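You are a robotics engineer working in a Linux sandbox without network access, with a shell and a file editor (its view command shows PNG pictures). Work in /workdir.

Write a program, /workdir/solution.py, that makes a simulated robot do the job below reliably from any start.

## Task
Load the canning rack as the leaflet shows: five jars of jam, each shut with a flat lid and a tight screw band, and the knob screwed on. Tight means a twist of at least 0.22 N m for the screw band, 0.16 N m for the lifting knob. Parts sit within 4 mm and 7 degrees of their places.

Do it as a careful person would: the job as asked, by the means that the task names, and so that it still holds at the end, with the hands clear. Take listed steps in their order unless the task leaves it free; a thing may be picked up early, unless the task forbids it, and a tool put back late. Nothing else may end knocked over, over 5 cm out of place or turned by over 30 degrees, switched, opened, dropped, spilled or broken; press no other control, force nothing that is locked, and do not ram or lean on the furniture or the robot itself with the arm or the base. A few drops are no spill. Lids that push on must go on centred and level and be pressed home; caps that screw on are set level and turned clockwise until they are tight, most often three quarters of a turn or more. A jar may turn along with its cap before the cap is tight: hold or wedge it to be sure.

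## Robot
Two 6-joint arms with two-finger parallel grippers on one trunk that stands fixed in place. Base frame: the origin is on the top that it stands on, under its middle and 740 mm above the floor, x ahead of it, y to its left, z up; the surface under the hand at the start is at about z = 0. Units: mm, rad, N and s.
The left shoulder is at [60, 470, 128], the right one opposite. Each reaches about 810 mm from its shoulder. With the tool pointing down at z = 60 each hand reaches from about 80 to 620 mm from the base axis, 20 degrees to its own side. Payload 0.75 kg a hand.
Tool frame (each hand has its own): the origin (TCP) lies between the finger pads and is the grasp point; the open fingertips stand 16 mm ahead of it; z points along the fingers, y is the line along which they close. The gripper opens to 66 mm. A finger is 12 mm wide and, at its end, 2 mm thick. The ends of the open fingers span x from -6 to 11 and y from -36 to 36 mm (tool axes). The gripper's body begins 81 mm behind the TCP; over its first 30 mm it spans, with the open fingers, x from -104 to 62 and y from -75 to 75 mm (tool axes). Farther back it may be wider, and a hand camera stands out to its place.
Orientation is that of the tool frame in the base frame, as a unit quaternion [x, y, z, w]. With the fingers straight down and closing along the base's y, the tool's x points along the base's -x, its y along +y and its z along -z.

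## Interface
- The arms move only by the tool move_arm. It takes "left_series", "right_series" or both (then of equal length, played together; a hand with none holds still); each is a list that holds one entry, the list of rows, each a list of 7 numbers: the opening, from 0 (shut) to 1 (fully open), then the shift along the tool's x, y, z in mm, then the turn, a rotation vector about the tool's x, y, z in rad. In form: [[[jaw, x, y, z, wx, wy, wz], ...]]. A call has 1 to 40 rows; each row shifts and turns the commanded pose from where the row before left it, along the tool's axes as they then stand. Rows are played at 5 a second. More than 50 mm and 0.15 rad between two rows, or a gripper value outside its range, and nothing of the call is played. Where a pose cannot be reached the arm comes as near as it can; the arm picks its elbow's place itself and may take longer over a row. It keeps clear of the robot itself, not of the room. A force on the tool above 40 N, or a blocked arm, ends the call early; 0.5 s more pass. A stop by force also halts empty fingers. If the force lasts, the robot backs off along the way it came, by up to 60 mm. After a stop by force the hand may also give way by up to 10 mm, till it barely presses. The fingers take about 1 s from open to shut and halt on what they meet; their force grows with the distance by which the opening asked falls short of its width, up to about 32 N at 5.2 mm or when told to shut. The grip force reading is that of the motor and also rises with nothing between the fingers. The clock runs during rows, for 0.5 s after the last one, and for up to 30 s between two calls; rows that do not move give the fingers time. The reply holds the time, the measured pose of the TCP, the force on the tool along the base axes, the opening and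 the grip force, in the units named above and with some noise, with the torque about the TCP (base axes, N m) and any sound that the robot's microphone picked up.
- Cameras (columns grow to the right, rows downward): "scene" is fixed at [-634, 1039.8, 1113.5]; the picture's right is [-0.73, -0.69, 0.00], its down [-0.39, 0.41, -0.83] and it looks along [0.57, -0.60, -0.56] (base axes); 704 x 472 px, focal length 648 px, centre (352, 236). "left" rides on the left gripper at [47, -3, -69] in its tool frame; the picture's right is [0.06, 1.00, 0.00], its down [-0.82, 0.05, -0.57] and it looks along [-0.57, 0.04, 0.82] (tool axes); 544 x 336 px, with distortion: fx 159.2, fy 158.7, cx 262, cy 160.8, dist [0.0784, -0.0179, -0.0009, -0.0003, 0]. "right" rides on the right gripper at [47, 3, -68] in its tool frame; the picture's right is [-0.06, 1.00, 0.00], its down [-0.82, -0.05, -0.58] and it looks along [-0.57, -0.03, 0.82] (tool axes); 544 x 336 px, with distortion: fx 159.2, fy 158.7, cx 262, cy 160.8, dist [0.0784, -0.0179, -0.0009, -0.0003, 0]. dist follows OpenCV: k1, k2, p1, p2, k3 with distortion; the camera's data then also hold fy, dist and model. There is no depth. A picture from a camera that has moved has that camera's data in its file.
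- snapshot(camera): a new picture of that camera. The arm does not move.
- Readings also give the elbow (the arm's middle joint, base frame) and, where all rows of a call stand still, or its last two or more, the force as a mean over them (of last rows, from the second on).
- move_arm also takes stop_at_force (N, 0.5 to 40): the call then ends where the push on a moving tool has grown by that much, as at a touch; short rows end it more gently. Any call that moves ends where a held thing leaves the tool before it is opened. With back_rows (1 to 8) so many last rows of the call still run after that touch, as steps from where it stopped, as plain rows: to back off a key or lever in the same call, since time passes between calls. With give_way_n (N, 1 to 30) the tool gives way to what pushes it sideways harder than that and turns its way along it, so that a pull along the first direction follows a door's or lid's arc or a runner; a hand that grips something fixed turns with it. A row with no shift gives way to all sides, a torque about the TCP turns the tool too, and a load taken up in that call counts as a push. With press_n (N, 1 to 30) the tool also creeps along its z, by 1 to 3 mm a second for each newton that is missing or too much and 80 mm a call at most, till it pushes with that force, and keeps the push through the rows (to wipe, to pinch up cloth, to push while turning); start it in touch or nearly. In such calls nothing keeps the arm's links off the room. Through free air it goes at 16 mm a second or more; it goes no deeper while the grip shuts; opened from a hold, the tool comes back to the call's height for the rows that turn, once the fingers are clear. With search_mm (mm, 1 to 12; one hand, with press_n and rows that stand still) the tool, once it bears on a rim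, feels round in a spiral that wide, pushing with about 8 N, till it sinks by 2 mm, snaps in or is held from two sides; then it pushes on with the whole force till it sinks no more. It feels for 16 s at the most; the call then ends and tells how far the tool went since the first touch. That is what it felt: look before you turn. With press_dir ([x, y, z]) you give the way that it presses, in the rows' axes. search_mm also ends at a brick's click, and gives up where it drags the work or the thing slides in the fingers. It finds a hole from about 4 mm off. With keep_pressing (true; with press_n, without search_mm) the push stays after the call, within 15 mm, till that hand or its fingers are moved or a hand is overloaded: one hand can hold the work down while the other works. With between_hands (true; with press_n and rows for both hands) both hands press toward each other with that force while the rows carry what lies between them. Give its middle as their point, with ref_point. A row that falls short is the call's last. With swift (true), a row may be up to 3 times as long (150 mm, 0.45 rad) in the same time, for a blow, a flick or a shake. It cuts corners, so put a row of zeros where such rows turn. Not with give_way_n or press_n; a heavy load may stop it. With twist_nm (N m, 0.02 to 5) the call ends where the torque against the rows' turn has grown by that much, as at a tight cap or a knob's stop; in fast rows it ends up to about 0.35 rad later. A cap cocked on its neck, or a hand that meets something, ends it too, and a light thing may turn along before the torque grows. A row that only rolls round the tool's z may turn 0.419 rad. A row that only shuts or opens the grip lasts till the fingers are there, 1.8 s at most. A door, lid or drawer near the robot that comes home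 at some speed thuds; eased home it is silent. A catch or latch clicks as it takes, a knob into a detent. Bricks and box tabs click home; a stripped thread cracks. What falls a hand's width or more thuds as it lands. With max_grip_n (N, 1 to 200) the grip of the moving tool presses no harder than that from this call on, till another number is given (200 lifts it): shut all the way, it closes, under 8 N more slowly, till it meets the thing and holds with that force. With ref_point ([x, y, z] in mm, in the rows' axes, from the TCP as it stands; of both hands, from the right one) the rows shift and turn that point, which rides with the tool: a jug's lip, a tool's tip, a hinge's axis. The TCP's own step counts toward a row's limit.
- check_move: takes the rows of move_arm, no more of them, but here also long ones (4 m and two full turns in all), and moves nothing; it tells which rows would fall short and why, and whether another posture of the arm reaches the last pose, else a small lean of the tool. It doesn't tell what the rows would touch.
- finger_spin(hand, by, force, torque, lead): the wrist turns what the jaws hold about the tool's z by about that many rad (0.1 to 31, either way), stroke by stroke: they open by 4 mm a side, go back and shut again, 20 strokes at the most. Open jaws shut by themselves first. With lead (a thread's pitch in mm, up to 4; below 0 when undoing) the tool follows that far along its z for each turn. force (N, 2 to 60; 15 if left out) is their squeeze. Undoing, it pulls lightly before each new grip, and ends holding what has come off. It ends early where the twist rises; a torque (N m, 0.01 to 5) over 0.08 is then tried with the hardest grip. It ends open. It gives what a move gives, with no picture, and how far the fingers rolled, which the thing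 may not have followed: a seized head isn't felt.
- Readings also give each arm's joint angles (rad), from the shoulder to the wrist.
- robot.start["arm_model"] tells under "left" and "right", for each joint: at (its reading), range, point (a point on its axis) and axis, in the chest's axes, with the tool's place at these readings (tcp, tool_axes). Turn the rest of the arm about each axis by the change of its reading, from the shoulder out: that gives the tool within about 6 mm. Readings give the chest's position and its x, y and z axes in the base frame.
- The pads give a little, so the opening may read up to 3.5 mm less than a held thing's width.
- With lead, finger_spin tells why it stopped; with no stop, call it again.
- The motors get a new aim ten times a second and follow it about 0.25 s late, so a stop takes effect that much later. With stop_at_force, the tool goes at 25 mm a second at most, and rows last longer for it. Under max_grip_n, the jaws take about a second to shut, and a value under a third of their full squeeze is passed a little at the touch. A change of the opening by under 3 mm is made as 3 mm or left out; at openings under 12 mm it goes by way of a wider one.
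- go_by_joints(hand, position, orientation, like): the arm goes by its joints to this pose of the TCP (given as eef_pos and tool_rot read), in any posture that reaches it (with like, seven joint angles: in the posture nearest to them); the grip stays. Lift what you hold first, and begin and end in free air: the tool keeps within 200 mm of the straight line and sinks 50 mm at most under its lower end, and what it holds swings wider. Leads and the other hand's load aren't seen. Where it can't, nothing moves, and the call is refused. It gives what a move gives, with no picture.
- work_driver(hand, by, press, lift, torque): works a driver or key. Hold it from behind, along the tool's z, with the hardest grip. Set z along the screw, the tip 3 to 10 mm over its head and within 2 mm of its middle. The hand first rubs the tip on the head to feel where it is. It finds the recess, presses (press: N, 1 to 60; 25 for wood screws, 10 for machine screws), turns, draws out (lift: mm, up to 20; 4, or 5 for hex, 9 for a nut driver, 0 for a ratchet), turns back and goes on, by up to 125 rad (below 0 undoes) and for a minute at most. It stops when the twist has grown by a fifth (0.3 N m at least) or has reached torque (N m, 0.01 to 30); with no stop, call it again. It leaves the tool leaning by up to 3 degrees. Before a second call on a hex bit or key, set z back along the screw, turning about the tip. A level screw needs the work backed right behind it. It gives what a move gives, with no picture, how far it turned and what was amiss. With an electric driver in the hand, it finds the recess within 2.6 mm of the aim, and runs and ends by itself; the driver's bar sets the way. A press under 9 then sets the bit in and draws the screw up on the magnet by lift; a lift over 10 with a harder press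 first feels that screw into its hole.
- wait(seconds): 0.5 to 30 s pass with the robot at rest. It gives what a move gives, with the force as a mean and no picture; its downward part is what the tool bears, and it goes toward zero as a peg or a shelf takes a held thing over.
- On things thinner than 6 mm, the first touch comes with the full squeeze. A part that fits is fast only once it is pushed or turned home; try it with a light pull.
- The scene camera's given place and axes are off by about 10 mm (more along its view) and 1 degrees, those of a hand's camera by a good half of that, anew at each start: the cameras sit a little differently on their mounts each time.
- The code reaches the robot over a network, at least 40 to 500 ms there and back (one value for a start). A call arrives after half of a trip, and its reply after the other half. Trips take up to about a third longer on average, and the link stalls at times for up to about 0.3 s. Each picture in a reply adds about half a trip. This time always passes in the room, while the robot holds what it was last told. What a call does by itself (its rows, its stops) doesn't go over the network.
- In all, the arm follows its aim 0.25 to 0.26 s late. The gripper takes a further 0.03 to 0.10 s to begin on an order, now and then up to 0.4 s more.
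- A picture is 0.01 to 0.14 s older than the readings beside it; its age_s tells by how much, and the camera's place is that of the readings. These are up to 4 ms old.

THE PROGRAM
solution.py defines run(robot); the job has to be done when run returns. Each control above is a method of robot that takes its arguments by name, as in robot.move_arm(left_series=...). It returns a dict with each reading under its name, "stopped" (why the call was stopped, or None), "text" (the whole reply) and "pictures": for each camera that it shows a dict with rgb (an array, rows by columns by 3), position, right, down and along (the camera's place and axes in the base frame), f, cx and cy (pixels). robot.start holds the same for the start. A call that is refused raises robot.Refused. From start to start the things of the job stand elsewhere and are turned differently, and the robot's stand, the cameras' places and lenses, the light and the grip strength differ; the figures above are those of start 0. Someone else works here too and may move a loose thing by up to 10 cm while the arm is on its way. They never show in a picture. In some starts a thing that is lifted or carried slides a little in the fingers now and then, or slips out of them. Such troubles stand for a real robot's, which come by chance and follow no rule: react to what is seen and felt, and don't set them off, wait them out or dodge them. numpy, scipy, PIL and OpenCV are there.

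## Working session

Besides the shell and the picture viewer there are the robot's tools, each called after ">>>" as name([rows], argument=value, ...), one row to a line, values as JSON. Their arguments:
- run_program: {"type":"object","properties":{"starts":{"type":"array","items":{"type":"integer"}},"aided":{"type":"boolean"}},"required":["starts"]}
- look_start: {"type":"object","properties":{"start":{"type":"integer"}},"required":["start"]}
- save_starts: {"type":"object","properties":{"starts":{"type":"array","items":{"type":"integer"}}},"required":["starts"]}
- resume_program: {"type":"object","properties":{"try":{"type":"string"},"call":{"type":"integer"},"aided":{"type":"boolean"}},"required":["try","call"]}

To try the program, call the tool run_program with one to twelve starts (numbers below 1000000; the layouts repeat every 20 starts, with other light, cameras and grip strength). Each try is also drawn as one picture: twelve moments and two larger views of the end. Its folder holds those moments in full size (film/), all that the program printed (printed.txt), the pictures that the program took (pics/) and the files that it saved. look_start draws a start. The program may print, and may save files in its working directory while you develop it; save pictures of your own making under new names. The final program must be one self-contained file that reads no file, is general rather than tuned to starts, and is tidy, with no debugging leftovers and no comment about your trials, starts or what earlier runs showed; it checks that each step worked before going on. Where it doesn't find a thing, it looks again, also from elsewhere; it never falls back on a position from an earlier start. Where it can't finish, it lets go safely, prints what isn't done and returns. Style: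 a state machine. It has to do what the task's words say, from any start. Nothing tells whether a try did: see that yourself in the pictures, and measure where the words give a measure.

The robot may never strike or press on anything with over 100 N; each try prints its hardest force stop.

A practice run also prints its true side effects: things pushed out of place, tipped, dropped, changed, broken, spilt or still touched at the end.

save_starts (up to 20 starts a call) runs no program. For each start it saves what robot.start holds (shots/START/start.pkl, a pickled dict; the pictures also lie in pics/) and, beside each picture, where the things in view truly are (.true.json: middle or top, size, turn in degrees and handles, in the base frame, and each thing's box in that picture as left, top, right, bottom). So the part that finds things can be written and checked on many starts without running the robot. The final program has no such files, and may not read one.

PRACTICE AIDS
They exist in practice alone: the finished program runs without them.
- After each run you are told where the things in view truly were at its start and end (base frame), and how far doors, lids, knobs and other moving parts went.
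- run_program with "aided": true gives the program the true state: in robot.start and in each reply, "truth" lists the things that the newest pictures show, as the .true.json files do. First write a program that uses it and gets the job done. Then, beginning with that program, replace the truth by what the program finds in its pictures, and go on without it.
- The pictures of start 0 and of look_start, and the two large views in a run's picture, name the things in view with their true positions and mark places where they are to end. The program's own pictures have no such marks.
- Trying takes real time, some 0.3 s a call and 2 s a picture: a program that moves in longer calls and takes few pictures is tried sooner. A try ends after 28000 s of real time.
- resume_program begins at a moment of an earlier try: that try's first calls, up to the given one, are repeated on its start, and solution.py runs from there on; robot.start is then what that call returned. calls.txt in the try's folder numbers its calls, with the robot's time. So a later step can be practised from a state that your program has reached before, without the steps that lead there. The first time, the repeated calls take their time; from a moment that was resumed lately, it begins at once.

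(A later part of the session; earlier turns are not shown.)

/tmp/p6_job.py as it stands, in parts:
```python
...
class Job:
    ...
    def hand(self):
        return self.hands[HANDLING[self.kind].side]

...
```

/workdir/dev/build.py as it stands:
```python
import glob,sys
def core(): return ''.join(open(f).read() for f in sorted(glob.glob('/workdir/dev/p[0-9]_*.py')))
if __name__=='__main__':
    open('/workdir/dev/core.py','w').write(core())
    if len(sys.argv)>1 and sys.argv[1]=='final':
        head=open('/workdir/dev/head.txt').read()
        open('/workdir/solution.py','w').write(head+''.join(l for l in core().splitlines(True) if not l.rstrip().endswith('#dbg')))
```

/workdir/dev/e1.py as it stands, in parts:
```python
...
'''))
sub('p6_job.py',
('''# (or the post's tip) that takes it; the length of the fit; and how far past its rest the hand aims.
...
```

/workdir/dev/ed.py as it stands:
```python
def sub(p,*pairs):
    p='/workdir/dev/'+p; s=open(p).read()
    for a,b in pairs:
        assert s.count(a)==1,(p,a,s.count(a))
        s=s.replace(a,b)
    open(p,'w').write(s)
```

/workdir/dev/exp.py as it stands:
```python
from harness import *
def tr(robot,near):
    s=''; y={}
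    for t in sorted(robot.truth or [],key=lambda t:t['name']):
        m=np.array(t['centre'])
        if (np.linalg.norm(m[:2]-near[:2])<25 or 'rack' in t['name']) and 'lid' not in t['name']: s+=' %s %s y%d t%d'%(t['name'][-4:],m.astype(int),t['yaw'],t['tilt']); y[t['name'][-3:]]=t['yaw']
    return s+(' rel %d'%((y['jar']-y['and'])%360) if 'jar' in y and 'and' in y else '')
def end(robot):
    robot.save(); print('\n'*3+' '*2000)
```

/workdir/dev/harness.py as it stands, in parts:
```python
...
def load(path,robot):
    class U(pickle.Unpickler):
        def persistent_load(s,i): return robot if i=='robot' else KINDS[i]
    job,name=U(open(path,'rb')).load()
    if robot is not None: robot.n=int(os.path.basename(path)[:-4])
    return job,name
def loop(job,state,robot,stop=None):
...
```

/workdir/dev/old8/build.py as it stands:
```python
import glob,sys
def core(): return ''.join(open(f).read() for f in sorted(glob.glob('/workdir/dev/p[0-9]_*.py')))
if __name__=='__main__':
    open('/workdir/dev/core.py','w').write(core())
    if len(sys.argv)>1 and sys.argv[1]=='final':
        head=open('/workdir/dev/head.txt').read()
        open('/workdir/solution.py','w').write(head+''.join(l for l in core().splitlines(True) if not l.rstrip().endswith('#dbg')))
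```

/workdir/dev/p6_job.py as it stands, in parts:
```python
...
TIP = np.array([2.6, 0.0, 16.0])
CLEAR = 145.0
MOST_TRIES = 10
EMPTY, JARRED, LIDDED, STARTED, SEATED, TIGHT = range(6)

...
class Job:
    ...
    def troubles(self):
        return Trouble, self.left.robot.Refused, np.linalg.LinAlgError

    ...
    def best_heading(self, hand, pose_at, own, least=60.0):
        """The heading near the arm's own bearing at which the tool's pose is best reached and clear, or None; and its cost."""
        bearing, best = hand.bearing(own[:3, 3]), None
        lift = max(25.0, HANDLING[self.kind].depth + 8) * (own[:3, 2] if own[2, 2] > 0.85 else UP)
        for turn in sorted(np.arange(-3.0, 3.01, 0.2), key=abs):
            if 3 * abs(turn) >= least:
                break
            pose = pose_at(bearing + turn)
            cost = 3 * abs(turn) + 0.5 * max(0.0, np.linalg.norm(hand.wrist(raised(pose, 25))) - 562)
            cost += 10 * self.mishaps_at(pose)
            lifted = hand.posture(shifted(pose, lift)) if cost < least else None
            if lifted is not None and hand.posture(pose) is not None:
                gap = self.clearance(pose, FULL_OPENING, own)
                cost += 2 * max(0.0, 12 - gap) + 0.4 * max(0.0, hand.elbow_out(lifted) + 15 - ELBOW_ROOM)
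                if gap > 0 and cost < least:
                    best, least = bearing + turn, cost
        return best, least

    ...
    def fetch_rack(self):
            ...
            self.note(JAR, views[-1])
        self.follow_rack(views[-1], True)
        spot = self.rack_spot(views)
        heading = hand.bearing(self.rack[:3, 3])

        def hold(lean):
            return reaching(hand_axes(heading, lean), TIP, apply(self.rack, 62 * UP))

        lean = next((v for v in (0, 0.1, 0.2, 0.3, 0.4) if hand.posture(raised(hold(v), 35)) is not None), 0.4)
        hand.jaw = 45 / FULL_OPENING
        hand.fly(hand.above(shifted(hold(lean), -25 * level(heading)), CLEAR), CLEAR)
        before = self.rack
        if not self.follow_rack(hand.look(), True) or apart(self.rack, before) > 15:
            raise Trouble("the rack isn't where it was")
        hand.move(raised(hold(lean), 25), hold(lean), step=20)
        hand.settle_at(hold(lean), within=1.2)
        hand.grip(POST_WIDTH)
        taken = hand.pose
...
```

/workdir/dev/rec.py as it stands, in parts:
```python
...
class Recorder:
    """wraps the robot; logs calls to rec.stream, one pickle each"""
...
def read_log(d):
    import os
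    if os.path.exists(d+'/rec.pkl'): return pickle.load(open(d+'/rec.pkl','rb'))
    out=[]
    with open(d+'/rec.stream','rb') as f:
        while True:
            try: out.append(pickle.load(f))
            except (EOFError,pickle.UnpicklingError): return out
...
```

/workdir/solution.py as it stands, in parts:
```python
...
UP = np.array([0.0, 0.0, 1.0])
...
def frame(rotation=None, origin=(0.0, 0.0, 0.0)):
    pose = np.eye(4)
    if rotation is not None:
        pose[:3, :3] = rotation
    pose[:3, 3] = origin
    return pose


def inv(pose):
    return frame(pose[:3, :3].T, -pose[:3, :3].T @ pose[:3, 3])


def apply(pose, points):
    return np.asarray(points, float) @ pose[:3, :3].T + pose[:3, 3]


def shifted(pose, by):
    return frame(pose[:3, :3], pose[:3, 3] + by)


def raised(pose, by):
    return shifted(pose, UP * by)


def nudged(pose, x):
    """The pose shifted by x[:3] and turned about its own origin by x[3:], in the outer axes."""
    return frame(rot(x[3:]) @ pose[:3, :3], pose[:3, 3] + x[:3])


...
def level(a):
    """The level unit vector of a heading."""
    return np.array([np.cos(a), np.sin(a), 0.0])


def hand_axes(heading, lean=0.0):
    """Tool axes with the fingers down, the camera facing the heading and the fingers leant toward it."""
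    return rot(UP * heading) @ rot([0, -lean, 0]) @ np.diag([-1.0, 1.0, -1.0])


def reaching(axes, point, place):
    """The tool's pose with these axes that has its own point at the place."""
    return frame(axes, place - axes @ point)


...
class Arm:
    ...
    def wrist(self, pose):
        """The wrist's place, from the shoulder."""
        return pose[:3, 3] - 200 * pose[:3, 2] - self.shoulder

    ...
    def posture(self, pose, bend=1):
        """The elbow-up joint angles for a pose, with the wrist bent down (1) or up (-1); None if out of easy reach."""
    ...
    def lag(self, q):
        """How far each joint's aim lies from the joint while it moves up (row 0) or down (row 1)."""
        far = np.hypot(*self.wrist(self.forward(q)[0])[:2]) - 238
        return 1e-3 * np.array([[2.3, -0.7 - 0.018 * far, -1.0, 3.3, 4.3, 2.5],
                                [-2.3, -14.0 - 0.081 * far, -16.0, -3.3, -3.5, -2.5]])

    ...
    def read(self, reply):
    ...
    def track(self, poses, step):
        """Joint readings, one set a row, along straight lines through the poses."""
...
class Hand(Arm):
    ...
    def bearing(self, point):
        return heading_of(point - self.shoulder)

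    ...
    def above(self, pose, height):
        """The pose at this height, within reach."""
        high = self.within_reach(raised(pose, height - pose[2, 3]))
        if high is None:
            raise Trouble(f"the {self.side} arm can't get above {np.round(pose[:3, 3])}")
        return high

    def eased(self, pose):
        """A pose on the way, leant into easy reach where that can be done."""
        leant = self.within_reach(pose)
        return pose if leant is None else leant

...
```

>>> resume_program(try="043_start263", call=47, aided=true)

```text
start 263: the program ran to its end; ended at 119 s after 28 calls; force stops 7, the hardest at 40 N; side effects: jam rack is still touched; picture: runs/050_start263/film.png
truly, at the start (base frame, mm): canning rack middle [371.0, -35.0, 50.0], turned -93.0 degrees; canning jar middle [286.0, -203.0, 41.0], turned 88.0 degrees; flat lid middle [297.0, 154.0, 19.0], turned 87.0 degrees; canning jar middle [372.0, -206.0, 41.0], turned 88.0 degrees; flat lid middle [381.0, 149.0, 19.0], turned 87.0 degrees; canning jar middle [458.0, -209.0, 41.0], turned 88.0 degrees; flat lid middle [465.0, 145.0, 19.0], turned 87.0 degrees; canning jar middle [260.0, -317.0, 41.0], turned 20.0 degrees; flat lid middle [301.0, 235.0, 19.0], turned 87.0 degrees; canning jar middle [381.0, -333.0, 41.0], turned 56.0 degrees; flat lid middle [385.0, 231.0, 19.0], turned 87.0 degrees; screw band middle [305.0, 317.0, 16.0], turned 87.0 degrees; screw band middle [389.0, 313.0, 16.0], turned 87.0 degrees; screw band middle [510.0, 274.0, 16.0], turned -118.0 degrees; screw band middle [310.0, 399.0, 16.0], turned 87.0 degrees; screw band middle [396.0, 439.0, 14.0], turned 66.0 degrees
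truly, at the end (base frame, mm): canning rack middle [424.0, -23.0, 76.0], turned -93.0 degrees; canning jar middle [286.0, -203.0, 41.0], turned 88.0 degrees; flat lid middle [297.0, 154.0, 19.0], turned 87.0 degrees; canning jar middle [372.0, -206.0, 41.0], turned 88.0 degrees; flat lid middle [381.0, 149.0, 19.0], turned 87.0 degrees; canning jar middle [458.0, -209.0, 41.0], turned 88.0 degrees; flat lid middle [465.0, 145.0, 19.0], turned 87.0 degrees; flat lid middle [301.0, 235.0, 19.0], turned 87.0 degrees; canning jar middle [381.0, -333.0, 41.0], turned 56.0 degrees; flat lid middle [385.0, 231.0, 19.0], turned 87.0 degrees; screw band middle [305.0, 317.0, 16.0], turned 87.0 degrees; screw band middle [389.0, 313.0, 16.0], turned 87.0 degrees; screw band middle [510.0, 274.0, 16.0], turned -118.0 degrees; screw band middle [310.0, 399.0, 16.0], turned 87.0 degrees; screw band middle [396.0, 439.0, 14.0], turned 66.0 degrees; lifting knob middle [484.0, -306.0, 21.0], turned 133.0 degrees
.0, 56.0], 0)]
    NOTE 67 stopped in row 4 (right hand): the force on the tool passed its limit at 40 N (the readings are from after the stop); the commanded pose is now the me
6 [414.6, -22.6, 82.8] [-9.4, -10.5, -8.2] stopped in row 4 (ri [([414.0, -28.0, 53.0], 0)]
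    NOTE 71 stopped in row 3 (right hand): the force on the tool passed its limit at 40 N (the readings are from after the stop); the commanded pose is now the me
10 [413.1, -23.0, 88.7] [-13.4, -16.1, -8.4] stopped in row 3 (ri [([413.0, -28.0, 60.0], 1)]
    NOTE 75 stopped in row 3 (right hand): the force on the tool passed its limit at 40 N (the readings are from after the stop); the commanded pose is now the me
15 [411.1, -22.7, 83.4] [-13.8, -17.6, -9.5] stopped in row 3 (ri [([410.0, -28.0, 56.0], 0)]
    NOTE 79 stopped in row 3 (right hand): the force on the tool passed its limit at 40 N (the readings are from after the stop); the commanded pose is now the me
15 [410.1, -20.7, 83.5] [-13.0, -16.6, -8.4] stopped in row 3 (ri [([410.0, -26.0, 57.0], 0)]
    NOTE 83 stopped in row 3 (right hand): the force on the tool passed its limit at 40 N (the readings are from after the stop); the commanded pose is now the me
15 [416.1, -19.5, 84.6] [-13.3, -16.7, -8.5] stopped in row 3 (ri [([416.0, -24.0, 59.0], 0)]
                                                                                                                                                                                                                                                                                                                                                                                                                                                                                                                                                                                                                                                                                                                                                                                                                                                                                                                                                                                                                                                                                                                                                                                                                                                .
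```

```bash
cd /workdir && cp dev/final_043.py solution.py
```

```text
(no output)
```

```bash
cd /workdir && cat dev/ed.py && python3 - <<'EOF'
import sys; sys.path.insert(0,'dev')
from ed import sub
sub('p6_job.py',
("""        lean = next((v for v in (0, 0.1, 0.2, 0.3, 0.4) if hand.posture(raised(hold(v), 35)) is not None), 0.4)
""","""        lean = next((v for v in (0, 0.1, 0.2, 0.3, 0.4) if np.linalg.norm(hand.wrist(raised(hold(v), 40))) < EASY_REACH), 0.5)
"""),
("np.linalg.norm(hand.wrist(raised(pose, 25))) - 562)","np.linalg.norm(hand.wrist(raised(pose, 25))) - EASY_REACH)"),
("CLEAR = 145.0\n","CLEAR = 145.0\nEASY_REACH = 562.0  # from shoulder to wrist; in a straighter arm the joints' friction reads as a large force\n"),
("return Trouble, self.left.robot.Refused, np.linalg.LinAlgError","return Trouble, self.left.robot.Refused, ValueError"))
EOF
python3 dev/build.py && python3 - <<'EOF'
import sys; sys.path.insert(0,'dev')
from harness import *
print(issubclass(np.linalg.LinAlgError,ValueError))
job,_=load('runs/044_start263/ck/058.pkl',None); h=job.right
for x in (220,260,330,370,400,430,460):
    row=''
    for y in (-120,-70,-30,10,50):
        rack=frame(origin=[x,y,0]); heading=h.bearing(rack[:3,3])
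        hold=lambda lean: reaching(hand_axes(heading,lean),TIP,apply(rack,62*UP))
        lean=next((v for v in (0,.1,.2,.3,.4) if np.linalg.norm(h.wrist(raised(hold(v),40)))<EASY_REACH),.5)
        bad=0
        for turn in (-.63,0,.63):
            for spot in ((208,-36),(170,-60),(250,-10)):
                goal=nudged(rack,np.r_[np.r_[spot,0]-rack[:3,3],0,0,turn]); put=goal@inv(rack)@hold(lean)
                try:
                    h.q=h.posture(h.above(shifted(hold(lean),-25*level(heading)),CLEAR))-h.offsets
                    h.track([raised(hold(lean),25),hold(lean),raised(hold(lean),22),raised(put,22),put,h.eased(shifted(put,-22*put[:3,2])),h.above(put,CLEAR),shifted(h.above(put,CLEAR),-40*level(heading)+25*UP)],15)
                except (Trouble,TypeError) as e: bad+=1
        row+='  %.1f %3.0f %d |'%(lean,np.linalg.norm(h.wrist(raised(hold(lean),22))),bad)
    print(x,row)
EOF
cat > dev/probe.py <<'EOF'
import sys,glob; sys.path.insert(0,'/workdir/dev')
from exp import *
def run(robot):
    robot=Recorder(robot); job,_=load('/workdir/runs/044_start263/ck/058.pkl',robot)
    for h in job.hands.values(): h.read(robot.start); h.aim=h.q+h.lag(h.q).mean(0)
    job.rack=shifted(job.rack,np.array([425,-21,0])-job.rack[:3,3])
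    n=robot.n
    loop(job,job.fetch_rack,robot,stop=lambda j,s:s.__name__=='plan' or robot.n>n+60); print(' '*300+'.')
EOF
cp dev/probe.py solution.py
```

```text
def sub(p,*pairs):
    p='/workdir/dev/'+p; s=open(p).read()
    for a,b in pairs:
        assert s.count(a)==1,(p,a,s.count(a))
        s=s.replace(a,b)
    open(p,'w').write(s)
True
220   0.0 424 0 |  0.0 466 0 |  0.0 501 0 |  0.0 537 0 |  0.1 552 0 |
260   0.0 441 0 |  0.0 482 0 |  0.0 515 0 |  0.0 550 0 |  0.2 543 0 |
330   0.0 477 0 |  0.0 515 0 |  0.0 547 0 |  0.2 537 0 |  0.3 549 0 |
370   0.0 501 0 |  0.0 537 0 |  0.1 547 0 |  0.3 535 0 |  0.4 546 0 |
400   0.0 520 0 |  0.0 555 0 |  0.2 542 0 |  0.3 551 0 |  0.5 540 0 |
430   0.0 540 0 |  0.1 553 0 |  0.3 539 0 |  0.4 547 0 |  0.5 557 0 |
460   0.1 540 0 |  0.2 552 0 |  0.4 536 0 |  0.5 544 0 |  0.5 574 0 |
```

>>> resume_program(try="043_start263", call=39)

```text
start 263: the program ran to its end; ended at 106 s after 21 calls; force stops 0; side effects: none; picture: runs/051_start263/film.png
truly, at the start (base frame, mm): canning rack middle [371.0, -35.0, 50.0], turned -93.0 degrees; canning jar middle [286.0, -203.0, 41.0], turned 88.0 degrees; flat lid middle [297.0, 154.0, 19.0], turned 87.0 degrees; canning jar middle [372.0, -206.0, 41.0], turned 88.0 degrees; flat lid middle [381.0, 149.0, 19.0], turned 87.0 degrees; canning jar middle [458.0, -209.0, 41.0], turned 88.0 degrees; flat lid middle [465.0, 145.0, 19.0], turned 87.0 degrees; canning jar middle [260.0, -317.0, 41.0], turned 20.0 degrees; flat lid middle [301.0, 235.0, 19.0], turned 87.0 degrees; canning jar middle [381.0, -333.0, 41.0], turned 56.0 degrees; flat lid middle [385.0, 231.0, 19.0], turned 87.0 degrees; screw band middle [305.0, 317.0, 16.0], turned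 87.0 degrees; screw band middle [389.0, 313.0, 16.0], turned 87.0 degrees; screw band middle [510.0, 274.0, 16.0], turned -118.0 degrees; screw band middle [310.0, 399.0, 16.0], turned 87.0 degrees; screw band middle [396.0, 439.0, 14.0], turned 66.0 degrees
truly, at the end (base frame, mm): canning rack middle [213.0, -34.0, 50.0], turned -114.0 degrees; canning jar middle [286.0, -203.0, 41.0], turned 88.0 degrees; flat lid middle [297.0, 154.0, 19.0], turned 87.0 degrees; canning jar middle [372.0, -206.0, 41.0], turned 88.0 degrees; flat lid middle [381.0, 149.0, 19.0], turned 87.0 degrees; canning jar middle [458.0, -209.0, 41.0], turned 88.0 degrees; flat lid middle [465.0, 145.0, 19.0], turned 87.0 degrees; canning jar middle [260.0, -317.0, 41.0], turned 20.0 degrees; flat lid middle [301.0, 235.0, 19.0], turned 87.0 degrees; canning jar middle [381.0, -333.0, 41.0], turned 56.0 degrees; flat lid middle [385.0, 231.0, 19.0], turned 87.0 degrees; screw band middle [305.0, 317.0, 16.0], turned 87.0 degrees; screw band middle [389.0, 313.0, 16.0], turned 87.0 degrees; screw band middle [510.0, 274.0, 16.0], turned -118.0 degrees; screw band middle [310.0, 399.0, 16.0], turned 87.0 degrees; screw band middle [396.0, 439.0, 14.0], turned 66.0 degrees
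[58] fetch_rack   t=66
    fallen? [ 455.38 -208.75   35.5 ] [0.64 0.06 0.76] 0.25
    fallen? [ 349.84 -201.46   35.5 ] [ 0.64 -0.05  0.76] 0.28
    fallen? [ 377.37 -204.74   35.5 ] [-0.98 -0.21  0.  ] 0.33
    rack 135 [-3.34  0.38 -0.32 -0.    0.    0.01]
    spot [208. -36.   0.] 136.7040599250805
    rack 117 [-1.24  0.22 -0.07 -0.   -0.    0.  ]
    down [ 0.36  1.01  3.26  0.01 -0.01  0.  ] -0.3690682320932859
    rack 120 [-0.07 -0.04 -2.63 -0.01  0.01 -0.01]
[79] plan   t=105
[79] end [0, 0, 0, 0, 0] 0
                                                                                                                                                                                                                                                                                                            .
```

```bash
cd /workdir && cp dev/final_043.py solution.py; python3 - <<'EOF'
import sys,glob; sys.path.insert(0,'dev')
from rec import read_log
d=sorted(glob.glob('runs/*_start263'))[-1]
for n,k,r in read_log(d):
    if n=='move_arm': print(k['n'],len(k['right_series'][0]),r['right_eef_pos'],r['right_contact_force'],r['right_width'],r['right_joint angles'][3])
EOF
```

```text
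59 18 [203.6, -35.1, 250.2] [-4.1, -13.6, -8.2] 66.0 1.005
61 6 [200.5, -157.7, 250.9] [3.1, 7.6, 3.6] 66.0 1.578
63 10 [194.4, -96.1, 252.4] [-3.0, -9.5, -6.1] 66.0 1.344
65 10 [407.7, -40.0, 148.0] [-5.8, -5.8, 0.3] 44.9 1.187
67 7 [422.1, -19.6, 81.6] [1.1, 0.8, 4.8] 44.9 1.175
68 3 [422.7, -19.7, 81.7] [10.7, 13.9, -1.2] 44.9 1.182
69 3 [422.2, -20.2, 82.1] [6.5, 8.2, 0.1] 10.6 1.187
70 4 [420.7, -22.4, 92.6] [3.6, 2.9, -12.2] 10.6 1.148
71 3 [423.4, -19.5, 103.4] [7.3, 8.2, -9.8] 10.6 1.133
72 17 [205.1, -32.8, 102.2] [3.9, 14.4, -9.1] 10.6 1.691
73 3 [207.9, -31.9, 94.0] [0.6, -0.5, -0.6] 10.6 1.707
74 3 [206.8, -33.4, 91.9] [0.3, -0.1, -1.9] 10.6 1.712
75 5 [207.0, -31.8, 84.5] [-0.3, 0.6, 7.5] 10.6 1.724
76 5 [208.0, -31.5, 85.7] [0.8, -1.2, -4.7] 66.0 1.723
77 6 [209.1, -31.5, 154.3] [0.3, 1.1, -6.6] 66.0 1.6
78 4 [182.7, -62.9, 181.2] [2.8, 12.0, 0.6] 66.0 1.693
```

```bash
cd /workdir && python3 dev/build.py final && python3 -m py_compile solution.py && rm -rf __pycache__ && python3 /tmp/unused.py && cp solution.py dev/final_052.py && python3 dev/dry.py 0 40 2>&1 | tail -5; diff dev/final_043.py solution.py
```

```text
unused def run
max line 154
40 of 40 61 s
1187a1188
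> EASY_REACH = 562.0  # from shoulder to wrist; in a straighter arm the joints' friction reads as a large force
1241c1242
<         return Trouble, self.left.robot.Refused, np.linalg.LinAlgError
---
>         return Trouble, self.left.robot.Refused, ValueError
1374c1375
<             cost = 3 * abs(turn) + 0.5 * max(0.0, np.linalg.norm(hand.wrist(raised(pose, 25))) - 562)
---
>             cost = 3 * abs(turn) + 0.5 * max(0.0, np.linalg.norm(hand.wrist(raised(pose, 25))) - EASY_REACH)
1575c1576
<         lean = next((v for v in (0, 0.1, 0.2, 0.3, 0.4) if hand.posture(raised(hold(v), 35)) is not None), 0.4)
---
>         lean = next((v for v in (0, 0.1, 0.2, 0.3, 0.4) if np.linalg.norm(hand.wrist(raised(hold(v), 40))) < EASY_REACH), 0.5)
```

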